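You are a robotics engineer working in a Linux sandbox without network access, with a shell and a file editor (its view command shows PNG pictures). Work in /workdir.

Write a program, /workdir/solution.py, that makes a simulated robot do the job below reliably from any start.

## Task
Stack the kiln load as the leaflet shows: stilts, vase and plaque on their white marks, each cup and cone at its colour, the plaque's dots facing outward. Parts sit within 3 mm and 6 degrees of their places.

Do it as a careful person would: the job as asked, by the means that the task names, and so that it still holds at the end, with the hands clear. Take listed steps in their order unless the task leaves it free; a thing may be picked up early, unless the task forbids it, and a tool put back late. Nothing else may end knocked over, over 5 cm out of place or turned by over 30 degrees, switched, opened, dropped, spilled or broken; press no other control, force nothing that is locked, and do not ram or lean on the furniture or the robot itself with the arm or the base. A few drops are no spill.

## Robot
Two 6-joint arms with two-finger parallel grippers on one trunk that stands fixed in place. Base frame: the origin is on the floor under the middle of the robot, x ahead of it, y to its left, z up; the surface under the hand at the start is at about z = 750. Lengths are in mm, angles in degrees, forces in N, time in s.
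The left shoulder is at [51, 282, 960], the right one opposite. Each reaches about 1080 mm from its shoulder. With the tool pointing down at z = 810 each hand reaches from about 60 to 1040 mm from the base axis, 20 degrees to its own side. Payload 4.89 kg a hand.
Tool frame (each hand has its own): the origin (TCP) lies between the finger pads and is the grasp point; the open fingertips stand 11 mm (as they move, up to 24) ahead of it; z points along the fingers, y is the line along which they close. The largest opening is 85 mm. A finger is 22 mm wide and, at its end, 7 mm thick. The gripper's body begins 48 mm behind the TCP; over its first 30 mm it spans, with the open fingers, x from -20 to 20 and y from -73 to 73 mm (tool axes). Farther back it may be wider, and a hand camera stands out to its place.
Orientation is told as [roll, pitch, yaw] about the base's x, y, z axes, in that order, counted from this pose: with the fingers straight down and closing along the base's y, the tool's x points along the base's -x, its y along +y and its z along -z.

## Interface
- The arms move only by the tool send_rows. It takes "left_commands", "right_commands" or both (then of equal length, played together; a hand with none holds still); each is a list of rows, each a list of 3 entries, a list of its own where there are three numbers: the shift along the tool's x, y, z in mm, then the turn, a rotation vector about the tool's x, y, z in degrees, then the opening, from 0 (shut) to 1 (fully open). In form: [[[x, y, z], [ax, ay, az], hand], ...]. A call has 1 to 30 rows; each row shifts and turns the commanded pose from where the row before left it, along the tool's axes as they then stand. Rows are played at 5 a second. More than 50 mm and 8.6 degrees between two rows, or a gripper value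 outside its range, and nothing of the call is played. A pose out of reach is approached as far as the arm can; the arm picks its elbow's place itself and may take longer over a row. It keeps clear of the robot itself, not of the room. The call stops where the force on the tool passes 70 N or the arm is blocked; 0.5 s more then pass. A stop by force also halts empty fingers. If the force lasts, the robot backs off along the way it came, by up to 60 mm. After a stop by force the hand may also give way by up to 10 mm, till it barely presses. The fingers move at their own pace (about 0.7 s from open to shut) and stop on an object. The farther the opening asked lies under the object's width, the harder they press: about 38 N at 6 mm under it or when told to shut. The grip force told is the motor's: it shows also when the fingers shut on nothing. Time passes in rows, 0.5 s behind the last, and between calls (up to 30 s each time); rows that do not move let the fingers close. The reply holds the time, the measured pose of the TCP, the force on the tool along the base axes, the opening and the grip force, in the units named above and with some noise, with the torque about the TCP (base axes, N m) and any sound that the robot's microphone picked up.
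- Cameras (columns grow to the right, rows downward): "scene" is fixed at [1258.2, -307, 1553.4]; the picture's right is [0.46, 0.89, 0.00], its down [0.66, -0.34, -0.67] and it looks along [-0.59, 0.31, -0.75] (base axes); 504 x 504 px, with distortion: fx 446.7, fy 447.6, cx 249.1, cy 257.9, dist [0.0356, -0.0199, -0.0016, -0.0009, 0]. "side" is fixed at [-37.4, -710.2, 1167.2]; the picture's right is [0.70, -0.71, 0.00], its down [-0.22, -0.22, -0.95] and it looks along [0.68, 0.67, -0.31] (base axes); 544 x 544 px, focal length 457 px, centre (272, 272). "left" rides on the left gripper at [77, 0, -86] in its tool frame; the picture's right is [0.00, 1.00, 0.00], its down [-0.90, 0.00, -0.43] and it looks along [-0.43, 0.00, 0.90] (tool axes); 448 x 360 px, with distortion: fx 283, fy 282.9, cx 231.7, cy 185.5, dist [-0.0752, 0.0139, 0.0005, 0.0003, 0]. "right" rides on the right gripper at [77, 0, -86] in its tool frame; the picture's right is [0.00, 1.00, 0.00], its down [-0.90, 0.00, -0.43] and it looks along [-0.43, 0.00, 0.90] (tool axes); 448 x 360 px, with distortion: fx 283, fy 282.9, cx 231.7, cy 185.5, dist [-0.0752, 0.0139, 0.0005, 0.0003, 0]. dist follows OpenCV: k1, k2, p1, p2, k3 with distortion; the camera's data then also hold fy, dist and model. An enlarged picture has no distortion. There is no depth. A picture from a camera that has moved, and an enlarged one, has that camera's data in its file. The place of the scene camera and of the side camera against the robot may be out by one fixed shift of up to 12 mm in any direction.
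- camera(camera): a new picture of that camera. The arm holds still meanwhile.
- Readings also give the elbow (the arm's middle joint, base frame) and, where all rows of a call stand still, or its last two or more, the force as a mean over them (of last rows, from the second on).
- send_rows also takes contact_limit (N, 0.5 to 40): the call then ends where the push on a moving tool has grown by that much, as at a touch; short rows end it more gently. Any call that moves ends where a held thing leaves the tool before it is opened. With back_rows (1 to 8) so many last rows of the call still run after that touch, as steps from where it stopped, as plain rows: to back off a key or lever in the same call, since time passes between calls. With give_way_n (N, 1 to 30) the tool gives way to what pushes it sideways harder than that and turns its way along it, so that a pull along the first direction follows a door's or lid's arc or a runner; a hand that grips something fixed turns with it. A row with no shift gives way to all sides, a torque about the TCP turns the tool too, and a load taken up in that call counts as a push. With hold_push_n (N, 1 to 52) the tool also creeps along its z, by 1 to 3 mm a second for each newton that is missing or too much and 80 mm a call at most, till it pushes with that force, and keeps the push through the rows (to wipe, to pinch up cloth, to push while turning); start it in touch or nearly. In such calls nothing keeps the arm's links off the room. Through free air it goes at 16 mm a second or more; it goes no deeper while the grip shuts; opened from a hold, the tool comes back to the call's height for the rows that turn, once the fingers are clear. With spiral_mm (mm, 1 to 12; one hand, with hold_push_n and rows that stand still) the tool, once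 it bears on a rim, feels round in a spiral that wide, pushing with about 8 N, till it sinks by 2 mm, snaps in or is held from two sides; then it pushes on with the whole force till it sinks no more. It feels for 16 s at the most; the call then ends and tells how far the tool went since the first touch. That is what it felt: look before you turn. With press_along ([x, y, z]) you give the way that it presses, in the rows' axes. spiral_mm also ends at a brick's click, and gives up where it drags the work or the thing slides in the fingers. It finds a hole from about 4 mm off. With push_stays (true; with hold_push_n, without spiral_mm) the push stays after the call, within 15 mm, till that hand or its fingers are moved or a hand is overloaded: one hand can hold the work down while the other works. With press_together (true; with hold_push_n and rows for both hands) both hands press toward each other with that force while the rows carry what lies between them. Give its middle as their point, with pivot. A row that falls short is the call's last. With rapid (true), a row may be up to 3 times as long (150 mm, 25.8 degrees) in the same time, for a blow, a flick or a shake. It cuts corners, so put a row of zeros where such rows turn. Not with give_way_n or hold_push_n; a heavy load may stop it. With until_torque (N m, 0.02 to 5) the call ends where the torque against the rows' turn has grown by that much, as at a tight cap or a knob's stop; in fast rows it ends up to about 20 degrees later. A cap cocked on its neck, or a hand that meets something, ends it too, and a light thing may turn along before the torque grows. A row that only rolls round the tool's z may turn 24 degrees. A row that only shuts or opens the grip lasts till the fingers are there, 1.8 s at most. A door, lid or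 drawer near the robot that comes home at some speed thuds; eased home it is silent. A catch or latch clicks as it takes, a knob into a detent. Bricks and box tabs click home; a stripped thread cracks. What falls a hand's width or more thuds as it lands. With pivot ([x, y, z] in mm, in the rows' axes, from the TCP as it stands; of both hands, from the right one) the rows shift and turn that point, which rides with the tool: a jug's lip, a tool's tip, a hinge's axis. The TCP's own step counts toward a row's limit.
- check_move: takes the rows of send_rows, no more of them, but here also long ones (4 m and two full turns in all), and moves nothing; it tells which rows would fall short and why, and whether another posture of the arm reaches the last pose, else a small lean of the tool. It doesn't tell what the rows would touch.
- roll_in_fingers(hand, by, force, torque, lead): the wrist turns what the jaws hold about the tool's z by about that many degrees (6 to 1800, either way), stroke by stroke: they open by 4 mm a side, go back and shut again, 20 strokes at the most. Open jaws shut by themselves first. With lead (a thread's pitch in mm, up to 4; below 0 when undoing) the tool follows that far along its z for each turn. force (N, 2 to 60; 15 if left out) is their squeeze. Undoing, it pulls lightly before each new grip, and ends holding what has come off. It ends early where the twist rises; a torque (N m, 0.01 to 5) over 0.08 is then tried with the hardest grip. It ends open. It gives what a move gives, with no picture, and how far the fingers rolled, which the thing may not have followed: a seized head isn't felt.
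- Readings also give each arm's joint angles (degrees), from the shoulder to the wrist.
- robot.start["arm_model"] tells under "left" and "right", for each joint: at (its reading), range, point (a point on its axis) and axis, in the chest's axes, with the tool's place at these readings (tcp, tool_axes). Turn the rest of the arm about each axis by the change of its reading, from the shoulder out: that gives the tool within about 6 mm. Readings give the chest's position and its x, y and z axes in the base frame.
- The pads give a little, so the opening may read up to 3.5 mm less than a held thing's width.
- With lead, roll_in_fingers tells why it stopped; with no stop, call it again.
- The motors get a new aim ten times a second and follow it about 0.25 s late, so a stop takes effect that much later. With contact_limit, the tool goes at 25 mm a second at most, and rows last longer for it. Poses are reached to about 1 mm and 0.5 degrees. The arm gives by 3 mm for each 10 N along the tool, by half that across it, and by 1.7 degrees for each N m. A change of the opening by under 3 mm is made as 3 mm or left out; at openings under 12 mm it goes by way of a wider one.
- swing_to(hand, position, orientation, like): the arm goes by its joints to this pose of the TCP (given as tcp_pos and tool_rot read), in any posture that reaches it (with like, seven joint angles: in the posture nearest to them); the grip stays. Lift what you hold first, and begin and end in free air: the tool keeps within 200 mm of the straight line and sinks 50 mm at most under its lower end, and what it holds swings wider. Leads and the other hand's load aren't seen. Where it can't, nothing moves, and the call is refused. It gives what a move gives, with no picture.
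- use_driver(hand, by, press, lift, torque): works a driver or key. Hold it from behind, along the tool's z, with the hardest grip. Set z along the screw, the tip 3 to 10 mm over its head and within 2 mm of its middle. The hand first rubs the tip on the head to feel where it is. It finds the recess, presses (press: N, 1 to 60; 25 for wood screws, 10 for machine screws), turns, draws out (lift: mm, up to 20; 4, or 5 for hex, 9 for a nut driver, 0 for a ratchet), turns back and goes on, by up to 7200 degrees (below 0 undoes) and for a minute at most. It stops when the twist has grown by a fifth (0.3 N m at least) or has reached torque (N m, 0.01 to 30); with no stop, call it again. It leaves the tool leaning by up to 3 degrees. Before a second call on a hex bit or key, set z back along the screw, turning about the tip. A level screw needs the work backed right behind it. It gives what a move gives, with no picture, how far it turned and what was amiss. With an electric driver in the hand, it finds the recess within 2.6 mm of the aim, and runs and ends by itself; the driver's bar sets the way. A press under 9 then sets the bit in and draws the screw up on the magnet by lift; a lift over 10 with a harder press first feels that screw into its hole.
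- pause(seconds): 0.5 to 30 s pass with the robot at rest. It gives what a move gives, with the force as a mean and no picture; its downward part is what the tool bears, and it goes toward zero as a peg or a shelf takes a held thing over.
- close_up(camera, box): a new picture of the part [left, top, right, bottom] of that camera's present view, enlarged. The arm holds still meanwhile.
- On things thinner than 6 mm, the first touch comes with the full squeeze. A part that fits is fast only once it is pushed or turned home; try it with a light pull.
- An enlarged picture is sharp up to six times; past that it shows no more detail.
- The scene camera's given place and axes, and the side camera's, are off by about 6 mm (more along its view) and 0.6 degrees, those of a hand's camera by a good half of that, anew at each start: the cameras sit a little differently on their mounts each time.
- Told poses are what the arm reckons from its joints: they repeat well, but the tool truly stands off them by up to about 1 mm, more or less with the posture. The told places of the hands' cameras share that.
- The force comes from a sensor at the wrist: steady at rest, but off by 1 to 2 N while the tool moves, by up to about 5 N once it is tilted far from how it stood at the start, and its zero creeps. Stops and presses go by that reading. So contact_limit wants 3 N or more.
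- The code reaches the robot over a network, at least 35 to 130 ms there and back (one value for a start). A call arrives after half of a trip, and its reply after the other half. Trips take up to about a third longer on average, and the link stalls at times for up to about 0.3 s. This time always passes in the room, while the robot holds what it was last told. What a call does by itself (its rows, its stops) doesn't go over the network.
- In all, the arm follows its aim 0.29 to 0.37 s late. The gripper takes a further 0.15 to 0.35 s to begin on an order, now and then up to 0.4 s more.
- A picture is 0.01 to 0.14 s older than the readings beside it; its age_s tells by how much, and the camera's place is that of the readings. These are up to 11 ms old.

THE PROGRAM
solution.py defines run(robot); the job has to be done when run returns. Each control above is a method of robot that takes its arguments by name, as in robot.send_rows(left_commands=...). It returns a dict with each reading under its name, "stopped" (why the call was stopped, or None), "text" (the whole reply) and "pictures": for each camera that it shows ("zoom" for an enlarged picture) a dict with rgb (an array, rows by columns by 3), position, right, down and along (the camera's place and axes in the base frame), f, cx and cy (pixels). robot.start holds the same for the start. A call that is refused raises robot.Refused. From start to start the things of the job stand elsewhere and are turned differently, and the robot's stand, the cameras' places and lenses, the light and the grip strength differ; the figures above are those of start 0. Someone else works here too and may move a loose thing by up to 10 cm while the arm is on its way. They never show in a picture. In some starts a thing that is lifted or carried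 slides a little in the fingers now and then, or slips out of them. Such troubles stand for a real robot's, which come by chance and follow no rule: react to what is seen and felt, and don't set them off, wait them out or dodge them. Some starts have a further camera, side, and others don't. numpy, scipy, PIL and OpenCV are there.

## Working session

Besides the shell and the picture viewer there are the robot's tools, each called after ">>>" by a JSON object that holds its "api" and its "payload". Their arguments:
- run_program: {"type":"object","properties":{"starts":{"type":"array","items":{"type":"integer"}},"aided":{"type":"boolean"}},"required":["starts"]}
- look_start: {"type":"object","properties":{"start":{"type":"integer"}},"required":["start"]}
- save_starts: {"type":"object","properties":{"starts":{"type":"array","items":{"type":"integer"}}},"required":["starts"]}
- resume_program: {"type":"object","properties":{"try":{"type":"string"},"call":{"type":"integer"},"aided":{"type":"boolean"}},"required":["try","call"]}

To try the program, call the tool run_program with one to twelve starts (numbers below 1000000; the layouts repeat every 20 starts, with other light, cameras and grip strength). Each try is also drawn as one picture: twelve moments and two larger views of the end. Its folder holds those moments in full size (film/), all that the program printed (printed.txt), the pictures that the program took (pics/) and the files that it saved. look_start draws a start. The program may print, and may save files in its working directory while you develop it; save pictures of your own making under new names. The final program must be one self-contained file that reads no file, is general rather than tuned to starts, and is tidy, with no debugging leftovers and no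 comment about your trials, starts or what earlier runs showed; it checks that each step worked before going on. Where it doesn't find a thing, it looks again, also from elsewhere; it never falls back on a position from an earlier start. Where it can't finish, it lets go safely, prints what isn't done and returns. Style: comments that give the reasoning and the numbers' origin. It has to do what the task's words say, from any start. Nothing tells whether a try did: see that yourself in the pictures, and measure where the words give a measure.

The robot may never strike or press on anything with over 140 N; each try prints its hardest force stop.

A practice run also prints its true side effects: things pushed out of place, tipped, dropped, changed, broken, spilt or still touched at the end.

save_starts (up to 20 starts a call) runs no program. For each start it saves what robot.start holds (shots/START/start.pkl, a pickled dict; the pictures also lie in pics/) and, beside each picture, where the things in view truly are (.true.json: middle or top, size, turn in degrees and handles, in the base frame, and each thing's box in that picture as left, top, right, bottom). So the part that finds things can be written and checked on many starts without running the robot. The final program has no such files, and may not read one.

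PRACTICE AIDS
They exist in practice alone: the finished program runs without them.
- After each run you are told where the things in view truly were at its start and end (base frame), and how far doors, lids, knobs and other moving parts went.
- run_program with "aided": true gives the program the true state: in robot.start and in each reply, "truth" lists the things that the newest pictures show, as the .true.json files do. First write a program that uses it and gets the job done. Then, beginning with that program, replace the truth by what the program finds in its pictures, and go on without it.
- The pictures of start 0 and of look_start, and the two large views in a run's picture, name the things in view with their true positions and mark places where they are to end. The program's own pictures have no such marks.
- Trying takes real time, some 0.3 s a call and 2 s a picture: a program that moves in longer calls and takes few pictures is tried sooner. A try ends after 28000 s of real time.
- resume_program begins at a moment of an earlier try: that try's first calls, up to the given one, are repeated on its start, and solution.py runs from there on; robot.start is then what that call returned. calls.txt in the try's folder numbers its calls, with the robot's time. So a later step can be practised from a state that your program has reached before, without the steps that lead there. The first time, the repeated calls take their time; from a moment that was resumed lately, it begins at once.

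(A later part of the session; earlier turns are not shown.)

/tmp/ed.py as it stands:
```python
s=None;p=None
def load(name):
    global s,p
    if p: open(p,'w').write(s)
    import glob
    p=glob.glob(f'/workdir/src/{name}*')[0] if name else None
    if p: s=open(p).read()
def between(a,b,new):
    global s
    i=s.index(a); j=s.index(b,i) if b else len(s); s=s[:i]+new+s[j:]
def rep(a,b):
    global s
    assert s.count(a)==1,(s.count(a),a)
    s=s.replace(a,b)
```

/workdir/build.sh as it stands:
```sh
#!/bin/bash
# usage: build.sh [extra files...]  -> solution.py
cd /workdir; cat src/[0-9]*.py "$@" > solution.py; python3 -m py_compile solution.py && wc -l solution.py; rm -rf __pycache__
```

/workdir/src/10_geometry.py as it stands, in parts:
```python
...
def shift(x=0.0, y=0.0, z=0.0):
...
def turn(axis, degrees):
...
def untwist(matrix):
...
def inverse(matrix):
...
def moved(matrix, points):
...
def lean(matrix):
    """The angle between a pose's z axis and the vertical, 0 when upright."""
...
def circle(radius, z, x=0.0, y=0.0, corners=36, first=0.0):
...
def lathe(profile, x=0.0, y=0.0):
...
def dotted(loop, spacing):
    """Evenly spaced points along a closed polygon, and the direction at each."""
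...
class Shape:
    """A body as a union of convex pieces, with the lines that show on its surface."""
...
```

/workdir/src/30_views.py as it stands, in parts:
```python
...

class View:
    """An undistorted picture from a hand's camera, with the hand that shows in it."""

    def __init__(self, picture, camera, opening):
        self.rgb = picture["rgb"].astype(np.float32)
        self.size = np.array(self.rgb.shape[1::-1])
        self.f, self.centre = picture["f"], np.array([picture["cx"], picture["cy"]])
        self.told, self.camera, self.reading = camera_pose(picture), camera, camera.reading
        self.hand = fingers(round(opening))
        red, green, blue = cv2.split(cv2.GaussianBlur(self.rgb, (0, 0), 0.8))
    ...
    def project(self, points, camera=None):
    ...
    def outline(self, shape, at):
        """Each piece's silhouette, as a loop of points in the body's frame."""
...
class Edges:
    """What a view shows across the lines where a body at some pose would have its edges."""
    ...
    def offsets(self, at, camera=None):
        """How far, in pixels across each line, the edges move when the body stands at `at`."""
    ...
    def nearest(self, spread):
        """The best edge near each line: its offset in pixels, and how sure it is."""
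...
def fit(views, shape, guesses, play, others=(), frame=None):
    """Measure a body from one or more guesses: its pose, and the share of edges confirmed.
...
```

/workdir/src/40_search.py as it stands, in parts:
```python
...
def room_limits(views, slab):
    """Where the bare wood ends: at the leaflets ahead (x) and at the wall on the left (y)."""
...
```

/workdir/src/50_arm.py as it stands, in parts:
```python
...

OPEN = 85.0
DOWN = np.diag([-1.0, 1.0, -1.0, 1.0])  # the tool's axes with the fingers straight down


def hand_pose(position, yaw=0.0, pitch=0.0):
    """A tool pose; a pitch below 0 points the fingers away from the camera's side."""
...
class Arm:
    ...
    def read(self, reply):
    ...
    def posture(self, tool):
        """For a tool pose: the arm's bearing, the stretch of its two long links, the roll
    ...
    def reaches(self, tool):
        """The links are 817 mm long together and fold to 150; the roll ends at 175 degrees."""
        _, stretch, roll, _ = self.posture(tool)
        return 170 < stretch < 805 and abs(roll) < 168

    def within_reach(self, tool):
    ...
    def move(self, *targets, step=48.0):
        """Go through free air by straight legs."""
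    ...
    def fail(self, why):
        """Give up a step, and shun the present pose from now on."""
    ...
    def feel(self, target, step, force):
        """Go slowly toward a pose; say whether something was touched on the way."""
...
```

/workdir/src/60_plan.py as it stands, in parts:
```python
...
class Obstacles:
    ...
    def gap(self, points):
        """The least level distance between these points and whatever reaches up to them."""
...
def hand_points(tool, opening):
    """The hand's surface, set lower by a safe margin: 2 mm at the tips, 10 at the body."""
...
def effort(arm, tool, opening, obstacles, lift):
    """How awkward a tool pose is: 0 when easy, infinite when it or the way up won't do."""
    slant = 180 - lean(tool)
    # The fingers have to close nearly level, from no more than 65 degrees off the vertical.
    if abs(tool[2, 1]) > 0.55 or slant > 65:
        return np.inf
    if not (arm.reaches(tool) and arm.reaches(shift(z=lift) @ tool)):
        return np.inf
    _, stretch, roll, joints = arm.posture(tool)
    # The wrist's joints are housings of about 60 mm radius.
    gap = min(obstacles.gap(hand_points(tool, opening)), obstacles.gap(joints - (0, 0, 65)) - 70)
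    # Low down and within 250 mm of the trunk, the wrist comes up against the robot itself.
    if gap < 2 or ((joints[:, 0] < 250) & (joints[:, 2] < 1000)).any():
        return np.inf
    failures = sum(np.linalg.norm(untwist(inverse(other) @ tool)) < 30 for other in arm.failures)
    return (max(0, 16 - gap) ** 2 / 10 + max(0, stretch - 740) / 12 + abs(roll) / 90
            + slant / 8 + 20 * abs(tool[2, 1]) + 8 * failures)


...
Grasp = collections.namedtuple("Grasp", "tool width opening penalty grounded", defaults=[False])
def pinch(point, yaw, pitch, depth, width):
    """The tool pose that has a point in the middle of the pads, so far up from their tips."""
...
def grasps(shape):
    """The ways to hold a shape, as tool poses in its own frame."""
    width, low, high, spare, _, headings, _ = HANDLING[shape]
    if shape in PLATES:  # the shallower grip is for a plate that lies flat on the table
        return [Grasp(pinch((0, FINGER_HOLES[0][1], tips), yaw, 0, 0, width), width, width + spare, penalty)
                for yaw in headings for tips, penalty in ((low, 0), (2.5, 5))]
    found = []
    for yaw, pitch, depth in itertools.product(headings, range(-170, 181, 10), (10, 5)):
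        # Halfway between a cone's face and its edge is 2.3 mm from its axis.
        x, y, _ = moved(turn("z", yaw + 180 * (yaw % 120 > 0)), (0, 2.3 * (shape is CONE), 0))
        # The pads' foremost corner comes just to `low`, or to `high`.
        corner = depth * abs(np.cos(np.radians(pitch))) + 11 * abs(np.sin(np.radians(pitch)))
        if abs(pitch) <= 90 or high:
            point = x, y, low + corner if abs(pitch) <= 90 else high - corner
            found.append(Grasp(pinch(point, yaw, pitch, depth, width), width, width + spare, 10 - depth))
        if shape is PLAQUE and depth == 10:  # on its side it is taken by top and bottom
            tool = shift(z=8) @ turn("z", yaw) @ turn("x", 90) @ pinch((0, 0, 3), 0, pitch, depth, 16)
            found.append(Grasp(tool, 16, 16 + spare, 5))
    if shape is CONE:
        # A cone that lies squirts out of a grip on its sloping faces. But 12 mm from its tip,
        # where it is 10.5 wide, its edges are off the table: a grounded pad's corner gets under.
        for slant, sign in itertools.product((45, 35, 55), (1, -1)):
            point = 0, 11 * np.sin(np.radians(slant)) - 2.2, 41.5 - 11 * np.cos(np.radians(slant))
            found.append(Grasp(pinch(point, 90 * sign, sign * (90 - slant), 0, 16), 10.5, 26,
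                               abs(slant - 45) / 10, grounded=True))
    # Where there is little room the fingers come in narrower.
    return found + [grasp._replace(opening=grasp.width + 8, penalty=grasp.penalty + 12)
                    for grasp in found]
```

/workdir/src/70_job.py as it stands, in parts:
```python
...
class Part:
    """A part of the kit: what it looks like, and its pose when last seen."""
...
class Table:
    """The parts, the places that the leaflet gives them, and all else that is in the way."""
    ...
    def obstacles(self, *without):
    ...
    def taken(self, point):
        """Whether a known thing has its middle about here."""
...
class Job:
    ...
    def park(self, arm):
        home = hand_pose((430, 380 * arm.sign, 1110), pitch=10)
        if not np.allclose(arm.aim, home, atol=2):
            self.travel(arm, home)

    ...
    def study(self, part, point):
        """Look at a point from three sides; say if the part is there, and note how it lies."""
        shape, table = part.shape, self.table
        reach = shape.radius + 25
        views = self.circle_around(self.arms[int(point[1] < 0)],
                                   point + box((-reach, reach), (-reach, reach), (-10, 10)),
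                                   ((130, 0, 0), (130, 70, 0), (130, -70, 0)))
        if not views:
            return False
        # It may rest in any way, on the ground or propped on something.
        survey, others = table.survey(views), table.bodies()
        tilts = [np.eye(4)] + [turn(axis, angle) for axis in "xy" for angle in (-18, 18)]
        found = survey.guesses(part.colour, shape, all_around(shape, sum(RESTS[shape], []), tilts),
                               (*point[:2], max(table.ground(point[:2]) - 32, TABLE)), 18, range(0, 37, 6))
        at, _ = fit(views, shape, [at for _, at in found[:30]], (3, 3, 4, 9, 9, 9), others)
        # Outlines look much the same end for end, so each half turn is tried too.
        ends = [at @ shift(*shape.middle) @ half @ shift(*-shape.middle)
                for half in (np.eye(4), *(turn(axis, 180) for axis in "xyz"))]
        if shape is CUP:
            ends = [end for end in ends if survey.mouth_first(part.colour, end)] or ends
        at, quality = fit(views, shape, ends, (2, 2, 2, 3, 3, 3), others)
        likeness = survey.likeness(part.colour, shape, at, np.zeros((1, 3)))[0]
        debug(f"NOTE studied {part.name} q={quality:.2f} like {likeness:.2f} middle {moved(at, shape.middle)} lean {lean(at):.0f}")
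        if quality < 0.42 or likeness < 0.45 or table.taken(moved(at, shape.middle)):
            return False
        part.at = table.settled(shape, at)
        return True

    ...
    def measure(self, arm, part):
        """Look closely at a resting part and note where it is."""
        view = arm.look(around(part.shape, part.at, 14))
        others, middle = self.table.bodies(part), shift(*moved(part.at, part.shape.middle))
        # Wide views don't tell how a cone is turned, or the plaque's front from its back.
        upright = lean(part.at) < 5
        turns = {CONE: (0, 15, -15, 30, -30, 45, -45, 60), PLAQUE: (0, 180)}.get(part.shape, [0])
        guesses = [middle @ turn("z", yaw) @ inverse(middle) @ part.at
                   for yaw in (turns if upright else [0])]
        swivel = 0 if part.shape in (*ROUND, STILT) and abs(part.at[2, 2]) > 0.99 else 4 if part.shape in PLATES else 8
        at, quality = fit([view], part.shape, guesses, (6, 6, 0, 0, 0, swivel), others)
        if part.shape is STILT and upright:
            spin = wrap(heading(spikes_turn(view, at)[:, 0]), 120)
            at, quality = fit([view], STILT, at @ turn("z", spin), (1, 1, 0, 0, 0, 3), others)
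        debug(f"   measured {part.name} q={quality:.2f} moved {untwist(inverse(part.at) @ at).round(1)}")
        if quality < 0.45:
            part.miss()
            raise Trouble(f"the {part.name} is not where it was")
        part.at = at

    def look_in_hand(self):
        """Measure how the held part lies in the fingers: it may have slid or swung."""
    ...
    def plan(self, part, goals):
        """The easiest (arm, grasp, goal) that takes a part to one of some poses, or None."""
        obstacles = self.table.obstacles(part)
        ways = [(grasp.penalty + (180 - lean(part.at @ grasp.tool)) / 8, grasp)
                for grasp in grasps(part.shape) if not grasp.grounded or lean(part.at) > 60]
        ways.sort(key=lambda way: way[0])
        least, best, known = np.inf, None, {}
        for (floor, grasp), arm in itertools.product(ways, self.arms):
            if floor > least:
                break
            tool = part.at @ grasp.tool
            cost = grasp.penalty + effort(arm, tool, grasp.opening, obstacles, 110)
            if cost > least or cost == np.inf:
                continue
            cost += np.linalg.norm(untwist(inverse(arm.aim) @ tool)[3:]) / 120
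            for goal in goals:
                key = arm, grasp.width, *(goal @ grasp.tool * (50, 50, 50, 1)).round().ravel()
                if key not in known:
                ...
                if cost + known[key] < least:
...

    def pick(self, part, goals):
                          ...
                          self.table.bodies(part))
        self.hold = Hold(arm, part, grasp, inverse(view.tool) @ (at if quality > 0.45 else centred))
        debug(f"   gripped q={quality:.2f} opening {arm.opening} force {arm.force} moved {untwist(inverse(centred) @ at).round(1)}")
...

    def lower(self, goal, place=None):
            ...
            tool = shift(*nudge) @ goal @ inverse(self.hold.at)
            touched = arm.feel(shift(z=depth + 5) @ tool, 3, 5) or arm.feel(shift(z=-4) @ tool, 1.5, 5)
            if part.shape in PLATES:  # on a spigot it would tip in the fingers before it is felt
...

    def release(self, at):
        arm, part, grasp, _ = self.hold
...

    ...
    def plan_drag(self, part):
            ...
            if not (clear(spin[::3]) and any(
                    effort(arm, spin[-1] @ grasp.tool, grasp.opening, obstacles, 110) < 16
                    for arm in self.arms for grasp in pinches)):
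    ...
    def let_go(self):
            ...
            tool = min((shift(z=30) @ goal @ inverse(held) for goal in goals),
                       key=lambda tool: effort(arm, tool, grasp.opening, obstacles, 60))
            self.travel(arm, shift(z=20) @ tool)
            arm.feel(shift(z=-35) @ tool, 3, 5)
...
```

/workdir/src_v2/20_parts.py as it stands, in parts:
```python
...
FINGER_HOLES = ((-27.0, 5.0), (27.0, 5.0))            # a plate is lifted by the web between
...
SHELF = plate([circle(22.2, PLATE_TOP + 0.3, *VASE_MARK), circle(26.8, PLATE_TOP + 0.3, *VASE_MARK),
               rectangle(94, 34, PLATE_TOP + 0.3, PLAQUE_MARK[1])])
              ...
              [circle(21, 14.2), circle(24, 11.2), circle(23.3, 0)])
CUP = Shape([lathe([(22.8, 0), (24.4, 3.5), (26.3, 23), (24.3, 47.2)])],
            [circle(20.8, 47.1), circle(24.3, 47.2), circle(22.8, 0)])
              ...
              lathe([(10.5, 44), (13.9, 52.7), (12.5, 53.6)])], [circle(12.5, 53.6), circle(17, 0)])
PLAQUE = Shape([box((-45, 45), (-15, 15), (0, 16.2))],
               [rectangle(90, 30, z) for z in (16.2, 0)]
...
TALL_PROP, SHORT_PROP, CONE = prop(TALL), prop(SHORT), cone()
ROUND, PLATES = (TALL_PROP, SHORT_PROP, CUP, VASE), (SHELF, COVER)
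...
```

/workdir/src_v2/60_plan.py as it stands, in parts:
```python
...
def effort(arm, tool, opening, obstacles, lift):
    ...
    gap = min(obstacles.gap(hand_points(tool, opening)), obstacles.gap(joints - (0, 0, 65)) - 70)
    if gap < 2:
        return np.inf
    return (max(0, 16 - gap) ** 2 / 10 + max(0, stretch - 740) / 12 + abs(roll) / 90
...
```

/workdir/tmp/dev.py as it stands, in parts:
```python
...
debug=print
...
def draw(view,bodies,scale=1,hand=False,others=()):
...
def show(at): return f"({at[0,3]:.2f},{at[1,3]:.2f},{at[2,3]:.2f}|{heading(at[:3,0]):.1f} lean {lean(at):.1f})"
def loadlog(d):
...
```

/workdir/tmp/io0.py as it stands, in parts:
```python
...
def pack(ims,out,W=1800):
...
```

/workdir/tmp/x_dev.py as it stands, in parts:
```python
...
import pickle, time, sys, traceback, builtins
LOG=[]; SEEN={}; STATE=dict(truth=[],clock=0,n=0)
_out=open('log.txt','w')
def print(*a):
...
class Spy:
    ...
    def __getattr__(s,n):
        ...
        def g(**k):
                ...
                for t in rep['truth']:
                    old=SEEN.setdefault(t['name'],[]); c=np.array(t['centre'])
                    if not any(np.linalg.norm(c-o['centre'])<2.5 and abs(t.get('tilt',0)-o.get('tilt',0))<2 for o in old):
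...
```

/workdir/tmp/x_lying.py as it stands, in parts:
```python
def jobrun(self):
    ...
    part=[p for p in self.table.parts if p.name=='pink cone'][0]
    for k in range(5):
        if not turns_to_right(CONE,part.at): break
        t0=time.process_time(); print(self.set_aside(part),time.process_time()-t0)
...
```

View /workdir/tmp/o.png

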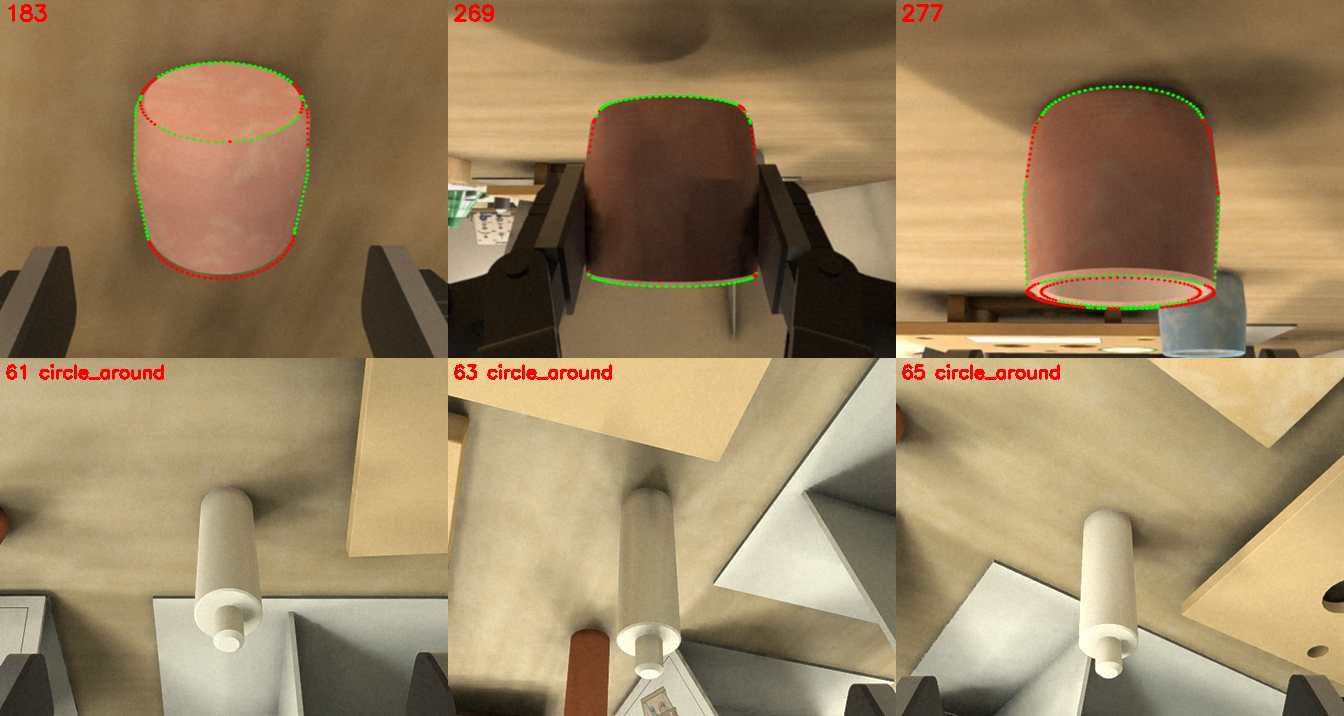

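```bash
cd /workdir/tmp; S=1.3 python3 v.py 023_start14 264 268 279; cp o.png o1.png;  S=1.3 python3 v.py 023_start18 266 270 272; python3 - <<'E'
import cv2,numpy as np
a=cv2.imread('o1.png');b=cv2.imread('o.png');w=min(a.shape[1],b.shape[1]);cv2.imwrite('o.png',np.vstack([a[:,:w],b[:,:w]]))
E
python3 - <<'E'
from dev import *
for run in ('023_start16','023_start14','023_start19'):
    V,c=loadlog(run)
    T={t['name']:t for t in V[0].e['truth']}
    sx={'023_start16':800,'023_start14':800,'023_start19':800}[run]
    print(run, room_limits(V[:12],shift(sx,0,750)))
s=pickle.load(open('/workdir/shots/0/start.pkl','rb'))
class R: start=s
A=[Arm(R,'left'),Arm(R,'right')]
at=shift(935,256,772)@turn('z',-91)
V,c=loadlog('023_start16'); t=Table(); t.room=room_limits(V[:12],shift(800,0,750)); t.slab.at=shift(800,0,750)@turn('z',-90)
ob=t.obstacles()
for g in grasps(SHELF):
    for nm,a in (('pick',at),('place',t.slab.at@shift(z=105))):
        tool=a@g.tool; print(nm,tool[:3,3],[(round(arm.posture(tool)[1]),round(arm.posture(shift(z=110)@tool)[1]),round(arm.posture(tool)[2]),effort(arm,tool,g.opening,ob,110)) for arm in A],ob.gap(hand_points(tool,g.opening)))
E
```

```text
264 measure VASE (633.66,-410.97,750.00|0.0 lean 0.0) 0.72 tool [ 618.02 -407.67  848.28]
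268 pick VASE (632.38,-409.55,750.00|-0.0 lean 0.0) 0.52 tool [ 628.87 -409.27  781.22]
279 measure VASE (833.73,69.17,864.00|44.8 lean 0.0) 0.76 tool [818.22  60.11 963.1 ]
266 measure VASE (655.24,-436.02,750.00|0.0 lean 0.0) 0.74 tool [ 650.03 -429.92  847.63]
270 pick VASE (654.81,-435.54,750.00|-0.0 lean 0.0) 0.43 tool [ 653.67 -433.99  779.69]
272 look_in_hand VASE (784.74,67.53,907.83|89.9 lean 0.7) 0.65 tool [781.92  65.58 937.99]
023_start16 (np.float64(1034.0), np.float64(598.0))
023_start14 (np.float64(1028.0), np.float64(598.0))
023_start19 (np.float64(1028.0), np.float64(598.0))
pick [940.   255.91 794.88] [(789, 807, 1, inf), (1005, 1019, -32, inf)] 38.67754256830813
place [805.     0.   877.88] [(762, 792, 20, np.float64(2.0372486914585433)), (762, 792, -20, np.float64(2.0372486914585433))] 174.0
pick [940.   255.91 798.38] [(789, 808, 1, inf), (1005, 1020, -32, inf)] 38.67754256830813
place [805.     0.   881.38] [(762, 793, 20, np.float64(2.0991082043794758)), (762, 793, -20, np.float64(2.0991082043794758))] 174.0
pick [940.   255.91 794.88] [(789, 807, -179, inf), (1005, 1019, 148, inf)] -4.368265542728523
place [805.     0.   877.88] [(762, 792, -160, np.float64(3.5840097049532416)), (762, 792, 160, np.float64(3.5840097049532416))] 131.0
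pick [940.   255.91 798.38] [(789, 808, -179, inf), (1005, 1020, 148, inf)] -4.368265542728523
place [805.     0.   881.38] [(762, 793, -160, np.float64(3.645869217874174)), (762, 793, 160, np.float64(3.645869217874174))] 131.0
```

View /workdir/tmp/o.png

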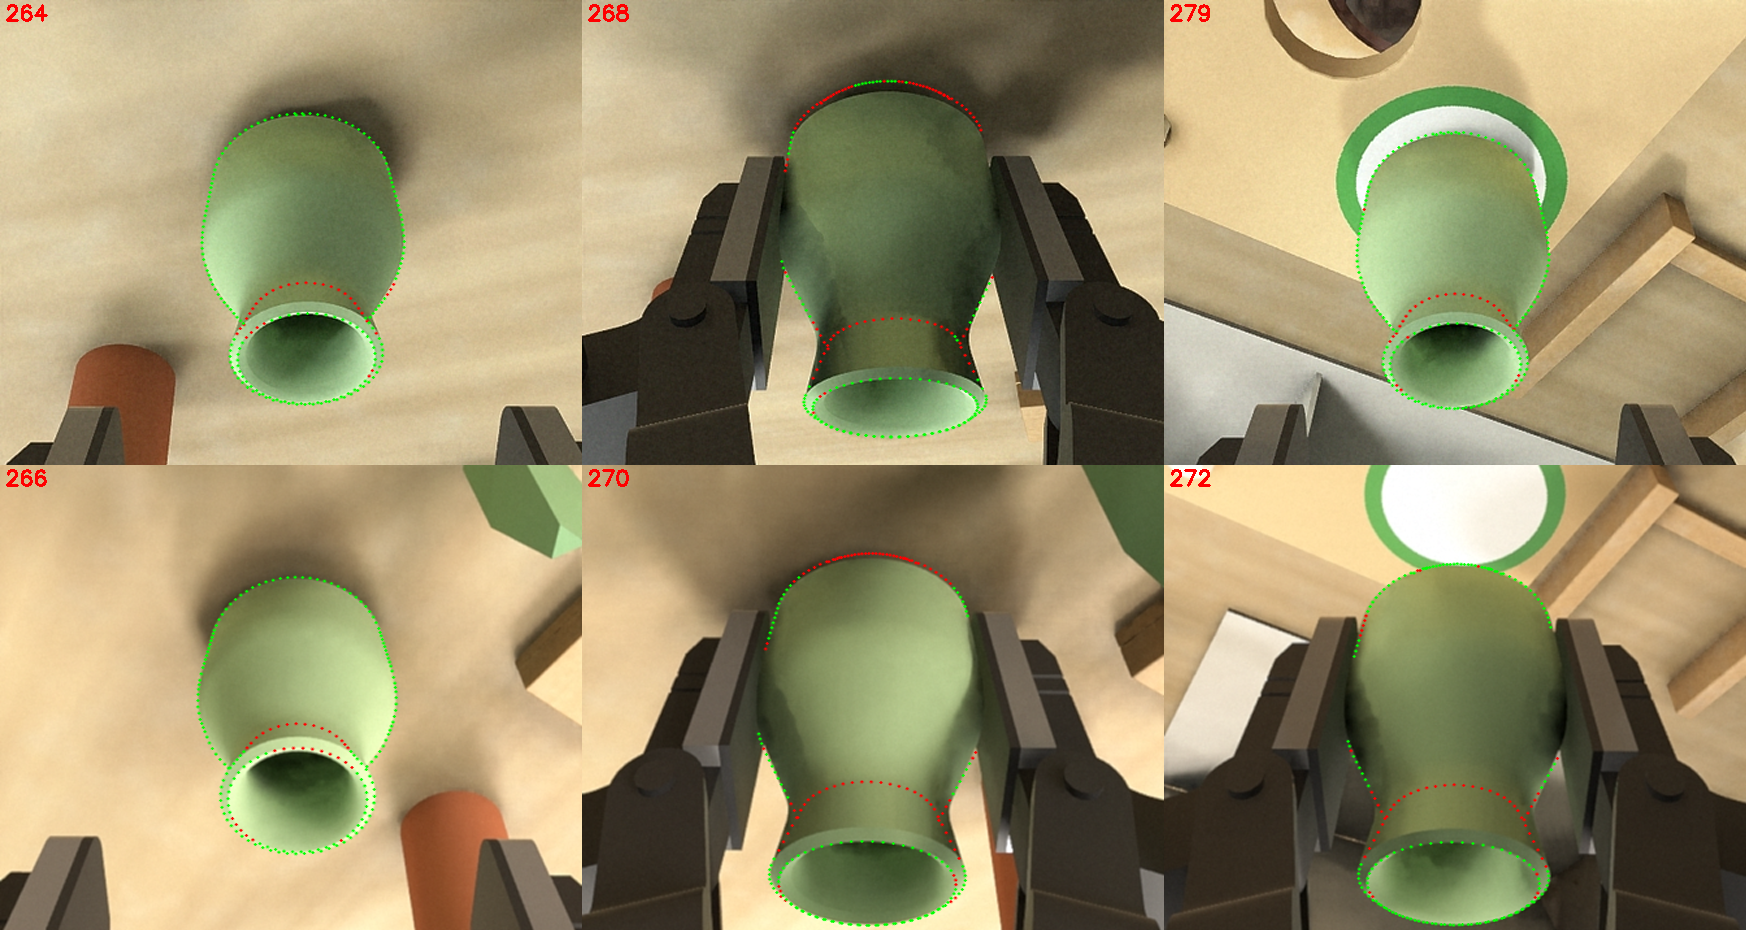

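```bash
cd /workdir/tmp; cat > refit.py <<'E'
from dev import *
which=sys.argv[1]
def vase(p):
    r0,r1,z1,r2,r3,z3,r4,z4,r5,r6,ro,ri,h=p
    return Shape([lathe([(r0,0),(r1,z1),(r2,12),(r3,z3),(r4,z4),(r5,41)]),lathe([(r6,33),(ro,h)])],[circle(ri,h),circle(ro,h),circle(r0,0)])
def cup(p):
    r0,r1,z1,r2,r3,z3,r4,ro,ri,h=p
    return Shape([lathe([(r0,0),(r1,z1),(r2,13),(r3,z3),(r4,36),(ro,h)])],[circle(ri,h),circle(ro,h),circle(r0,0)])
mk,P={'VASE':(vase,np.array([17,19.5,3.4,20.35,20.8,22,19.1,29,12.1,6.2,14,11.3,53])),'CUP':(cup,np.array([22.8,24.3,3.5,25.4,26.3,23,25.3,24.3,20.8,47.2]))}[which]
S=[]
for d in sorted(glob.glob('/workdir/runs/02[23]_start*')):
    V,c=loadlog(d.split('/')[-1])
    for v in V:
        for f in v.e['fits'][-1:]:
            if f['shape']==which and v.tag in('measure',) and f['q']>0.4 and lean(f['at'])<3: S.append([v,f['at'],[(globals()[s],a) for s,a in f['others'] if s]])
S=S[::max(1,len(S)//30)]
print(len(S))
P0=P.copy()
for it in range(4):
    sh=mk(P); qs=[]
    for s in S:
        s[1],q=fit([s[0]],sh,s[1],(1,1,0,0,0,0),s[2]); qs.append(q)
    # rate of each edge point against each parameter, by the nearest point of the changed outline
    A=[];b=[];W=[]
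    for k,(v,at,oth) in enumerate(S):
        e=Edges(v,sh,at,oth,2); off,w=e.nearest(4 if it<2 else 2.5); J=np.zeros((len(off),len(P)+2*len(S)))
        def dense(sh):
            return np.vstack([v.project(moved(at,dotted(l,0.05)[0])) for l in v.outline(sh,at)+sh.lines])
        from scipy.spatial import cKDTree
        for j in range(len(P)):
            Q=P.copy();Q[j]+=0.15; D=dense(mk(Q)); i=cKDTree(D).query(e.pixels)[1]
            J[:,j]=((D[i]-e.pixels)*e.normals).sum(1)/0.15
        J[:,len(P)+2*k]=e.offsets(shift(1)@at); J[:,len(P)+2*k+1]=e.offsets(shift(0,1)@at)
        A.append(J*np.sqrt(w)[:,None]); b.append(off*np.sqrt(w))
    A=np.vstack(A);b=np.concatenate(b); R=np.eye(A.shape[1])*4; rb=np.r_[(P0-P)*4,np.zeros(2*len(S))]
    ww=np.ones(len(b))
    for _ in range(6):
        x=np.linalg.lstsq(np.vstack([A*ww[:,None],R]),np.r_[b*ww,rb],rcond=None)[0]; ww=1/np.sqrt(1+((A@x-b)/0.8)**2)
    P=P+np.clip(x[:len(P)],-0.7,0.7); print(np.mean(qs).round(3),np.min(qs).round(2),P)
sh=mk(P); pack([draw(v,[(sh,fit([v],sh,at,(1,1,0,0,0,0),o)[0])],1.2,others=o) for v,at,o in S[:3]],f'/workdir/tmp/o_{which}.png')
E
(python3 refit.py VASE > rv.txt 2>&1 &) ; python3 refit.py CUP; sleep 20; cat rv.txt
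```

```text
35
0.916 0.87 [22.56 24.67  4.2  25.57 26.37 23.21 25.3  24.41 20.83 47.12]
0.945 0.9 [22.59 24.86  4.82 25.6  26.41 23.11 25.26 24.44 20.86 46.95]
0.95 0.91 [22.71 24.91  4.77 25.62 26.44 23.02 25.17 24.47 20.88 46.82]
0.95 0.91 [22.79 24.95  4.66 25.65 26.45 22.84 25.38 24.49 20.9  46.7 ]
```

```bash
cd /workdir/tmp; sleep 15; cat rv.txt; python3 - <<'E'
import cv2,numpy as np
a=cv2.imread('o_VASE.png');b=cv2.imread('o_CUP.png');w=min(a.shape[1],b.shape[1]);cv2.imwrite('o.png',np.vstack([a[:,:w],b[:,:w]]))
E
```

```text
[ WARN:0@0.016] global loadsave.cpp:275 findDecoder imread_('o_VASE.png'): can't open/read file: check file path/integrity
Traceback (most recent call last):
  File "<stdin>", line 2, in <module>
AttributeError: 'NoneType' object has no attribute 'shape'
```

View /workdir/tmp/o.png

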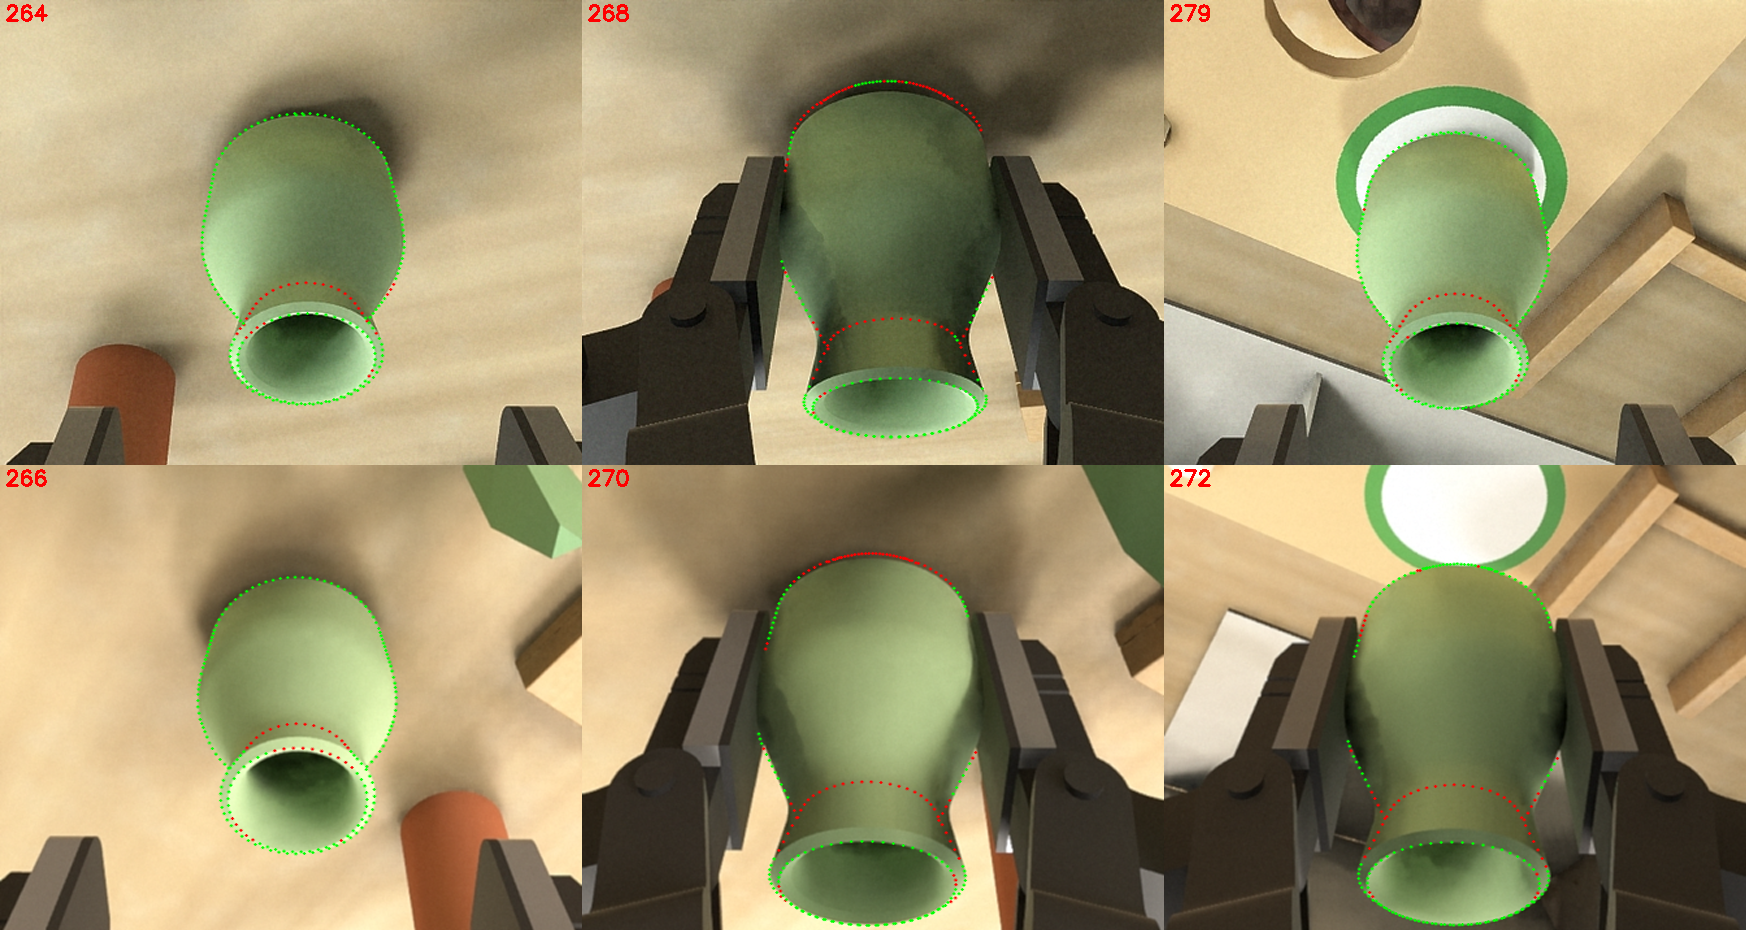

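```bash
cd /workdir/tmp; while pgrep -f refit.py >/dev/null; do sleep 3; done; cat rv.txt; python3 - <<'E'
import cv2,numpy as np
a=cv2.imread('o_VASE.png');b=cv2.imread('o_CUP.png');w=min(a.shape[1],b.shape[1]);cv2.imwrite('o.png',np.vstack([a[:,:w],b[:,:w]]))
E
```

```text
[ WARN:0@0.010] global loadsave.cpp:275 findDecoder imread_('o_VASE.png'): can't open/read file: check file path/integrity
Traceback (most recent call last):
  File "<stdin>", line 2, in <module>
AttributeError: 'NoneType' object has no attribute 'shape'
```

```bash
cd /workdir/tmp; free -g | head -2; python3 - <<'E'
s=open('refit.py').read()
i=s.index("S=[]"); j=s.index("P0=P.copy()")
s=s[:i]+'''S=[]
def light(run):
    cams={'left':Cam(),'right':Cam()}; out=[]
    for e in pickle.load(open(f'/workdir/runs/{run}/log.pkl','rb')):
        f=e['fits'][-1] if e['fits'] else None
        if f and f['shape']==which and e['tag'] in('measure','pick') and f['q']>0.4 and lean(f['at'])<3:
            t=e['told']; p=dict(rgb=e['rgb'],f=e['f'],cx=e['c'][0],cy=e['c'][1],right=t[:3,0],down=t[:3,1],along=t[:3,2],position=t[:3,3])
            v=View(p,cams[e['side']],e['opening'])
            for k in ('mount','offset','told_mount','wood'): setattr(cams[e['side']],k,e[k])
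            out.append([v,f['at'],[(globals()[s],a) for s,a in f['others'] if s]])
    return out
for d in sorted(glob.glob('/workdir/runs/02[23]_start*')): S+=light(d.split('/')[-1])
S=S[::max(1,len(S)//40)]
print(len(S))
'''+s[j:]
s=s.replace("fit([s[0]],sh,s[1],(1,1,0,0,0,0),s[2])","fit([s[0]],sh,s[1],(2,2,0,0,0,0),s[2])").replace("range(4):\n    sh","range(5):\n    sh")
open('refit.py','w').write(s)
E
python3 refit.py VASE; python3 refit.py CUP; python3 - <<'E'
import cv2,numpy as np
a=cv2.imread('o_VASE.png');b=cv2.imread('o_CUP.png');w=min(a.shape[1],b.shape[1]);cv2.imwrite('o.png',np.vstack([a[:,:w],b[:,:w]]))
E
```

```text
               total        used        free      shared  buff/cache   available
Mem:               3           0           2           0           1           3
48
0.646 0.34 [16.35 19.98  4.1  20.37 20.82 22.7  19.48 28.3  12.8   5.69 13.97 10.96 52.73]
0.733 0.39 [15.96 20.01  4.77 20.37 20.84 22.65 19.6  27.6  12.72  5.41 13.99 10.94 52.56]
0.78 0.54 [16.13 20.03  4.58 20.39 20.85 22.6  19.61 27.35 12.67  5.1  14.01 10.93 52.44]
0.787 0.58 [16.22 20.04  4.45 20.42 20.86 22.55 19.59 27.32 12.63  4.89 14.02 10.94 52.37]
0.788 0.61 [16.31 20.04  4.33 20.44 20.87 22.5  19.59 27.28 12.61  4.71 14.03 10.95 52.31]
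53
0.873 0.45 [22.63 24.65  3.88 25.64 26.41 22.97 25.31 24.44 20.86 46.82]
0.906 0.51 [22.41 24.93  4.58 25.69 26.46 22.81 25.27 24.48 20.9  46.62]
0.921 0.59 [22.25 24.96  4.47 25.71 26.48 22.74 25.16 24.5  20.92 46.53]
0.925 0.61 [22.21 24.98  4.42 25.73 26.48 22.55 25.32 24.51 20.93 46.48]
0.926 0.61 [22.2  24.99  4.35 25.74 26.49 22.67 25.23 24.52 20.94 46.44]
```

View /workdir/tmp/o.png

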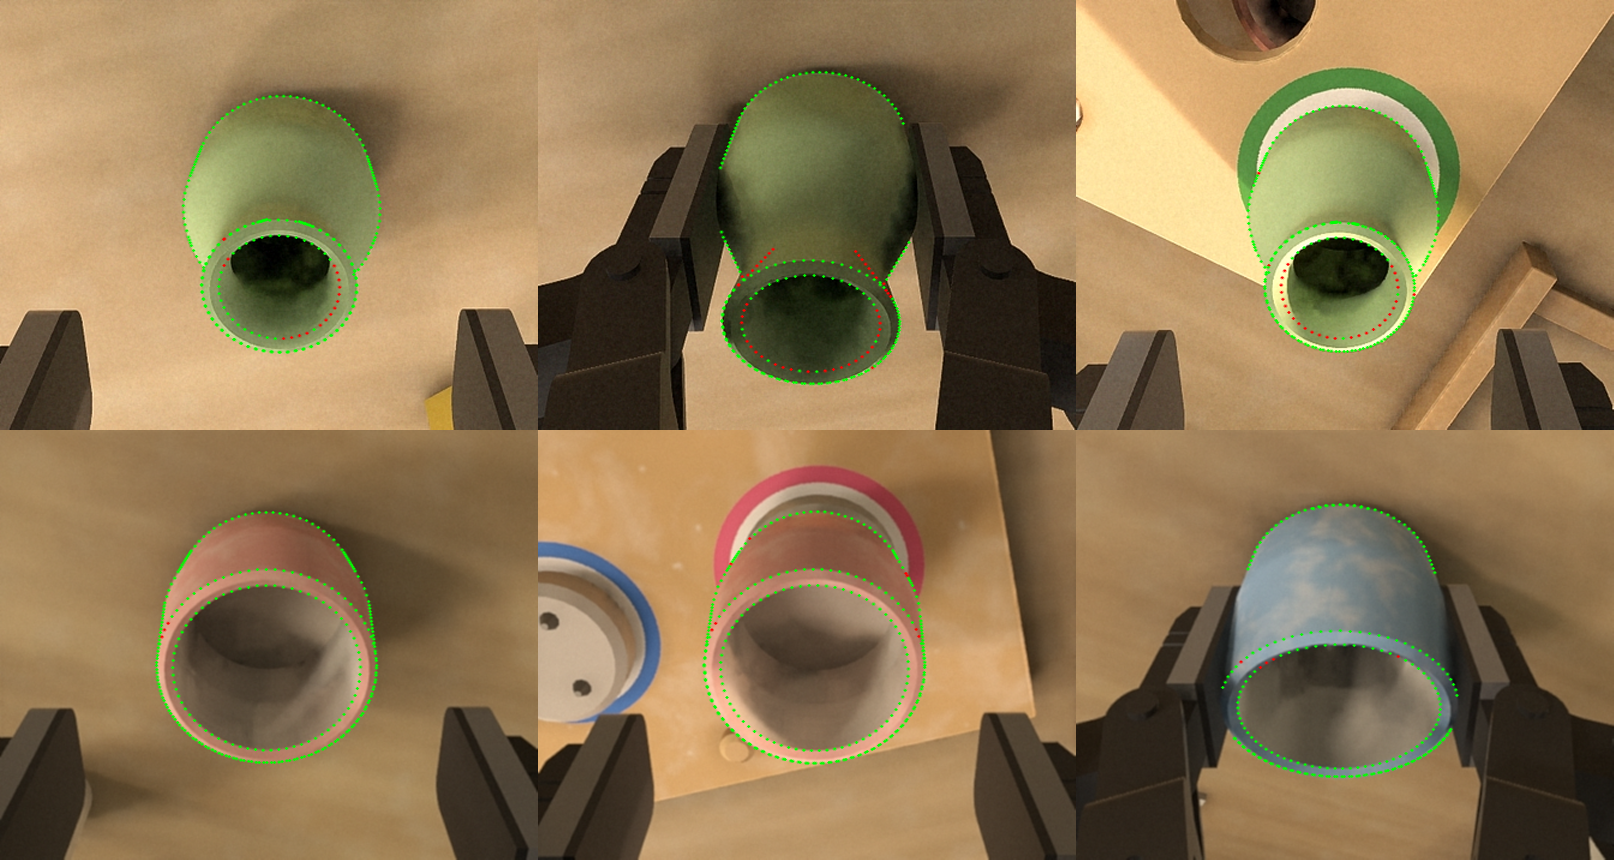

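```bash
cd /workdir; python3 - <<'E'
exec(open('/tmp/ed.py').read())
load('20')
between("CUP = Shape(","PLAQUE = Shape(",'''CUP = Shape([lathe([(22.2, 0), (25, 4.4), (26.5, 22.7), (24.5, 46.5)])],
            [circle(20.9, 46.5), circle(24.5, 46.5), circle(22.2, 0)])
VASE = Shape([lathe([(16.3, 0), (20, 4.3), (20.9, 22.5), (19.6, 27.3), (12.6, 41)]),
              lathe([(4.7, 33), (14, 52.3), (12.5, 53.3)])],
             [circle(14, 52.3), circle(12.5, 53.3), circle(16.3, 0)])
''')
load('50')
rep('''OPEN = 85.0
''','''OPEN = 85.0
REST = 430.0, 380.0, 1110.0             # where the left hand waits; the right one opposite
''')
rep('''        """The links are 817 mm long together and fold to 150; the roll ends at 175 degrees."""
        _, stretch, roll, _ = self.posture(tool)
        return 170 < stretch < 805 and abs(roll) < 168
''','''        """Whether the arm can take a pose without coming near the rest of the robot."""
        _, stretch, roll, joints = self.posture(tool)
        x, y, z = np.vstack([joints, tool[:3, 3]]).T
        # The other arm waits along a line from its shoulder to REST; each is 200 mm wide.
        beside_arm = np.hypot(np.maximum(x - REST[0], 0), self.sign * y + REST[1]) < 230
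        # Low down and within 250 mm of the trunk, the wrist comes up against that.
        beside_trunk = (x < 250) & (z < 1000)
        # The links are 817 mm long together and fold to 150; the roll ends at 175 degrees.
        return 170 < stretch < 805 and abs(roll) < 168 and not (beside_arm | beside_trunk).any()
''')
load('60')
rep('''    # Low down and within 250 mm of the trunk, the wrist comes up against the robot itself.
    if gap < 2 or ((joints[:, 0] < 250) & (joints[:, 2] < 1000)).any():
''','''    if gap < 2:
''')
rep('''    if shape in PLATES:  # the shallower grip is for a plate that lies flat on the table
        return [Grasp(pinch((0, FINGER_HOLES[0][1], tips), yaw, 0, 0, width), width, width + spare, penalty)
                for yaw in headings for tips, penalty in ((low, 0), (2.5, 5))]
''','''    if shape in PLATES:
        # The shallower grip is for a plate flat on the table, the leaning one for a far one.
        return [Grasp(pinch((0, FINGER_HOLES[0][1], tips), yaw, pitch, 0, width),
                      width, width + spare, penalty)
                for yaw in headings
                for tips, pitch, penalty in ((low, 0, 0), (2.5, 0, 5), (1, 8, 15), (1, -8, 15))]
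''')
load('70')
rep('''home = hand_pose((430, 380 * arm.sign, 1110), pitch=10)''','''home = hand_pose(np.multiply(REST, (1, arm.sign, 1)), pitch=10)''')
rep("effort(arm, tool, grasp.opening, obstacles, 110)\n","effort(arm, tool, grasp.opening, obstacles, 60)\n")
rep("effort(arm, spin[-1] @ grasp.tool, grasp.opening, obstacles, 110)","effort(arm, spin[-1] @ grasp.tool, grasp.opening, obstacles, 60)")
between("            touched = arm.feel(shift(z=depth + 5)","    def release",'''            touched = arm.feel(shift(z=depth + 5) @ tool, 3, 5) or arm.feel(shift(z=-8) @ tool, 1.5, 5)
            if part.shape in PLATES:  # on a spigot it would tip in the fingers before it is felt
                self.look_in_hand()
            at = arm.tool @ self.hold.at
            x, y, z = (at - goal)[:3, 3]
            debug(f"   down touched {touched} off {np.r_[x, y, z, untwist(inverse(goal) @ at)[3:]].round(1)} force {arm.force}")
            # The lowest rim to be caught on is a peg's top, 6.5 mm above the seat.
            seated = touched and -4 < z < 2.5 and np.hypot(x, y) < 2 and lean(inverse(goal) @ at) < 3
            if seated or (not place and z < 5):
                self.release(goal)
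                return
            arm.move(shift(z=max(5, depth + 18 - z)) @ arm.aim)
        arm.fail(f"the {part.name} does not go down onto its seat")

''')
rep('''        at, _ = fit(views, shape, [at for _, at in found[:30]], (3, 3, 4, 9, 9, 9), others)
''','''        guesses = [at for rank, (_, at) in enumerate(found) if rank < 30 or lean(at) < 1]
        at, _ = fit(views, shape, guesses, (3, 3, 4, 9, 9, 9), others)
''')
rep('''        if quality < 0.42 or likeness < 0.45 or table.taken(moved(at, shape.middle)):
            return False
''','''        # Chance matches stay under 0.45 in both. Against a ground of the part's own colour
        # the likeness is low, and the edges have to be the clearer for it.
        sure = min(quality, likeness) > 0.45 or (quality > 0.6 and likeness > 0.1)
        if not sure or table.taken(moved(at, shape.middle)):
            return False
''')
s=s.replace("if quality < 0.45:","if quality < SEEN:").replace("(at if quality > 0.45 else centred)","(at if quality > SEEN else centred)")
load('30')
rep('''class View:
''','''# The share of a body's edges that must show for it to count as seen. A part that is there
# shows 0.45 to 0.95 of them, one that has been moved away about 0.1.
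SEEN = 0.33


class View:
''')
load(None)
E
sed -i 's/LOG=\[\]; SEEN={}/LOG=[]; SEEN_T={}/; s/old=SEEN.setdefault/old=SEEN_T.setdefault/' tmp/x_dev.py; ./build.sh tmp/x_dev.py
cd tmp; python3 - <<'E'
from dev import *
for run,ns in (('023_start14',(264,268,279)),('023_start18',(266,270)),('023_start9',(264,268))):
    V,c=loadlog(run)
    for v in V:
        if v.e['n'] in ns and v.e['fits']:
            f=v.e['fits'][-1]; at,q=fit([v],VASE,f['guess'],f['play'],[(globals()[s],a) for s,a in f['others'] if s]); print(v.tag,show(f['guess']),show(f['at']),round(f['q'],2),show(at),round(q,2))
    del V
V,c=loadlog('023_start19')
t=Table(); t.room=(1028,598); t.slab.at=shift(800,0,750)@turn('z',-90)
for p,cc in zip(t.cups,('pink','blue')): p.colour=cc
class J(Job):
    def __init__(s): s.table=t; s.arms=[0,0]
    def circle_around(s,*a): return s.v
j=J(); ca=[v for v in V if v.tag=='circle_around']
for n,pt in ((65,(965,74,800)),(353,(957,74,796)),(391,(950,75,797)),(455,(962,81,841)),(58,(1022,-136,772)),(289,(1037,415,761))):
    j.v=[v for v in ca if n-5<=v.e['n']<=n]; p=Part('tall',TALL_PROP,'pale'); print(j.study(p,np.array(pt,float)))
E
```

```text
1870 solution.py
measure (634.48,-411.86,750.00|0.0 lean 0.0) (633.66,-410.97,750.00|0.0 lean 0.0) 0.72 (633.67,-410.99,750.00|0.0 lean 0.0) 0.84
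pick (633.78,-410.53,750.00|-0.0 lean 0.0) (632.38,-409.55,750.00|-0.0 lean 0.0) 0.52 (633.44,-409.78,750.00|-0.0 lean 0.0) 0.7
measure (831.70,67.85,864.00|44.8 lean 0.0) (833.73,69.17,864.00|44.8 lean 0.0) 0.76 (833.79,69.20,864.00|44.8 lean 0.0) 0.84
measure (654.62,-437.35,750.00|0.0 lean 0.0) (655.24,-436.02,750.00|0.0 lean 0.0) 0.74 (655.34,-436.14,750.00|0.0 lean 0.0) 0.86
pick (654.78,-436.28,750.00|-0.0 lean 0.0) (654.81,-435.54,750.00|-0.0 lean 0.0) 0.43 (655.08,-435.94,750.00|-0.0 lean 0.0) 0.76
measure (619.04,-407.66,750.00|0.0 lean 0.0) (619.66,-406.69,750.00|0.0 lean 0.0) 0.74 (619.89,-406.75,750.00|0.0 lean 0.0) 0.85
pick (619.70,-406.52,750.00|0.0 lean 0.0) (618.97,-406.15,750.00|0.0 lean 0.0) 0.52 (619.53,-406.28,750.00|0.0 lean 0.0) 0.77
NOTE studied tall q=0.80 like 0.20 middle [965.18  74.34 800.07] lean 0
True
NOTE studied tall q=0.79 like 0.20 middle [965.26  74.36 799.89] lean 0
True
NOTE studied tall q=0.26 like 0.15 middle [962.2   80.09 834.74] lean 168
False
NOTE studied tall q=0.79 like 0.20 middle [965.29  74.4  799.81] lean 0
True
NOTE studied tall q=0.31 like 0.44 middle [1020.53 -147.5   776.23] lean 93
False
NOTE studied tall q=0.40 like 0.43 middle [1034.02  398.85  763.54] lean 91
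False
```

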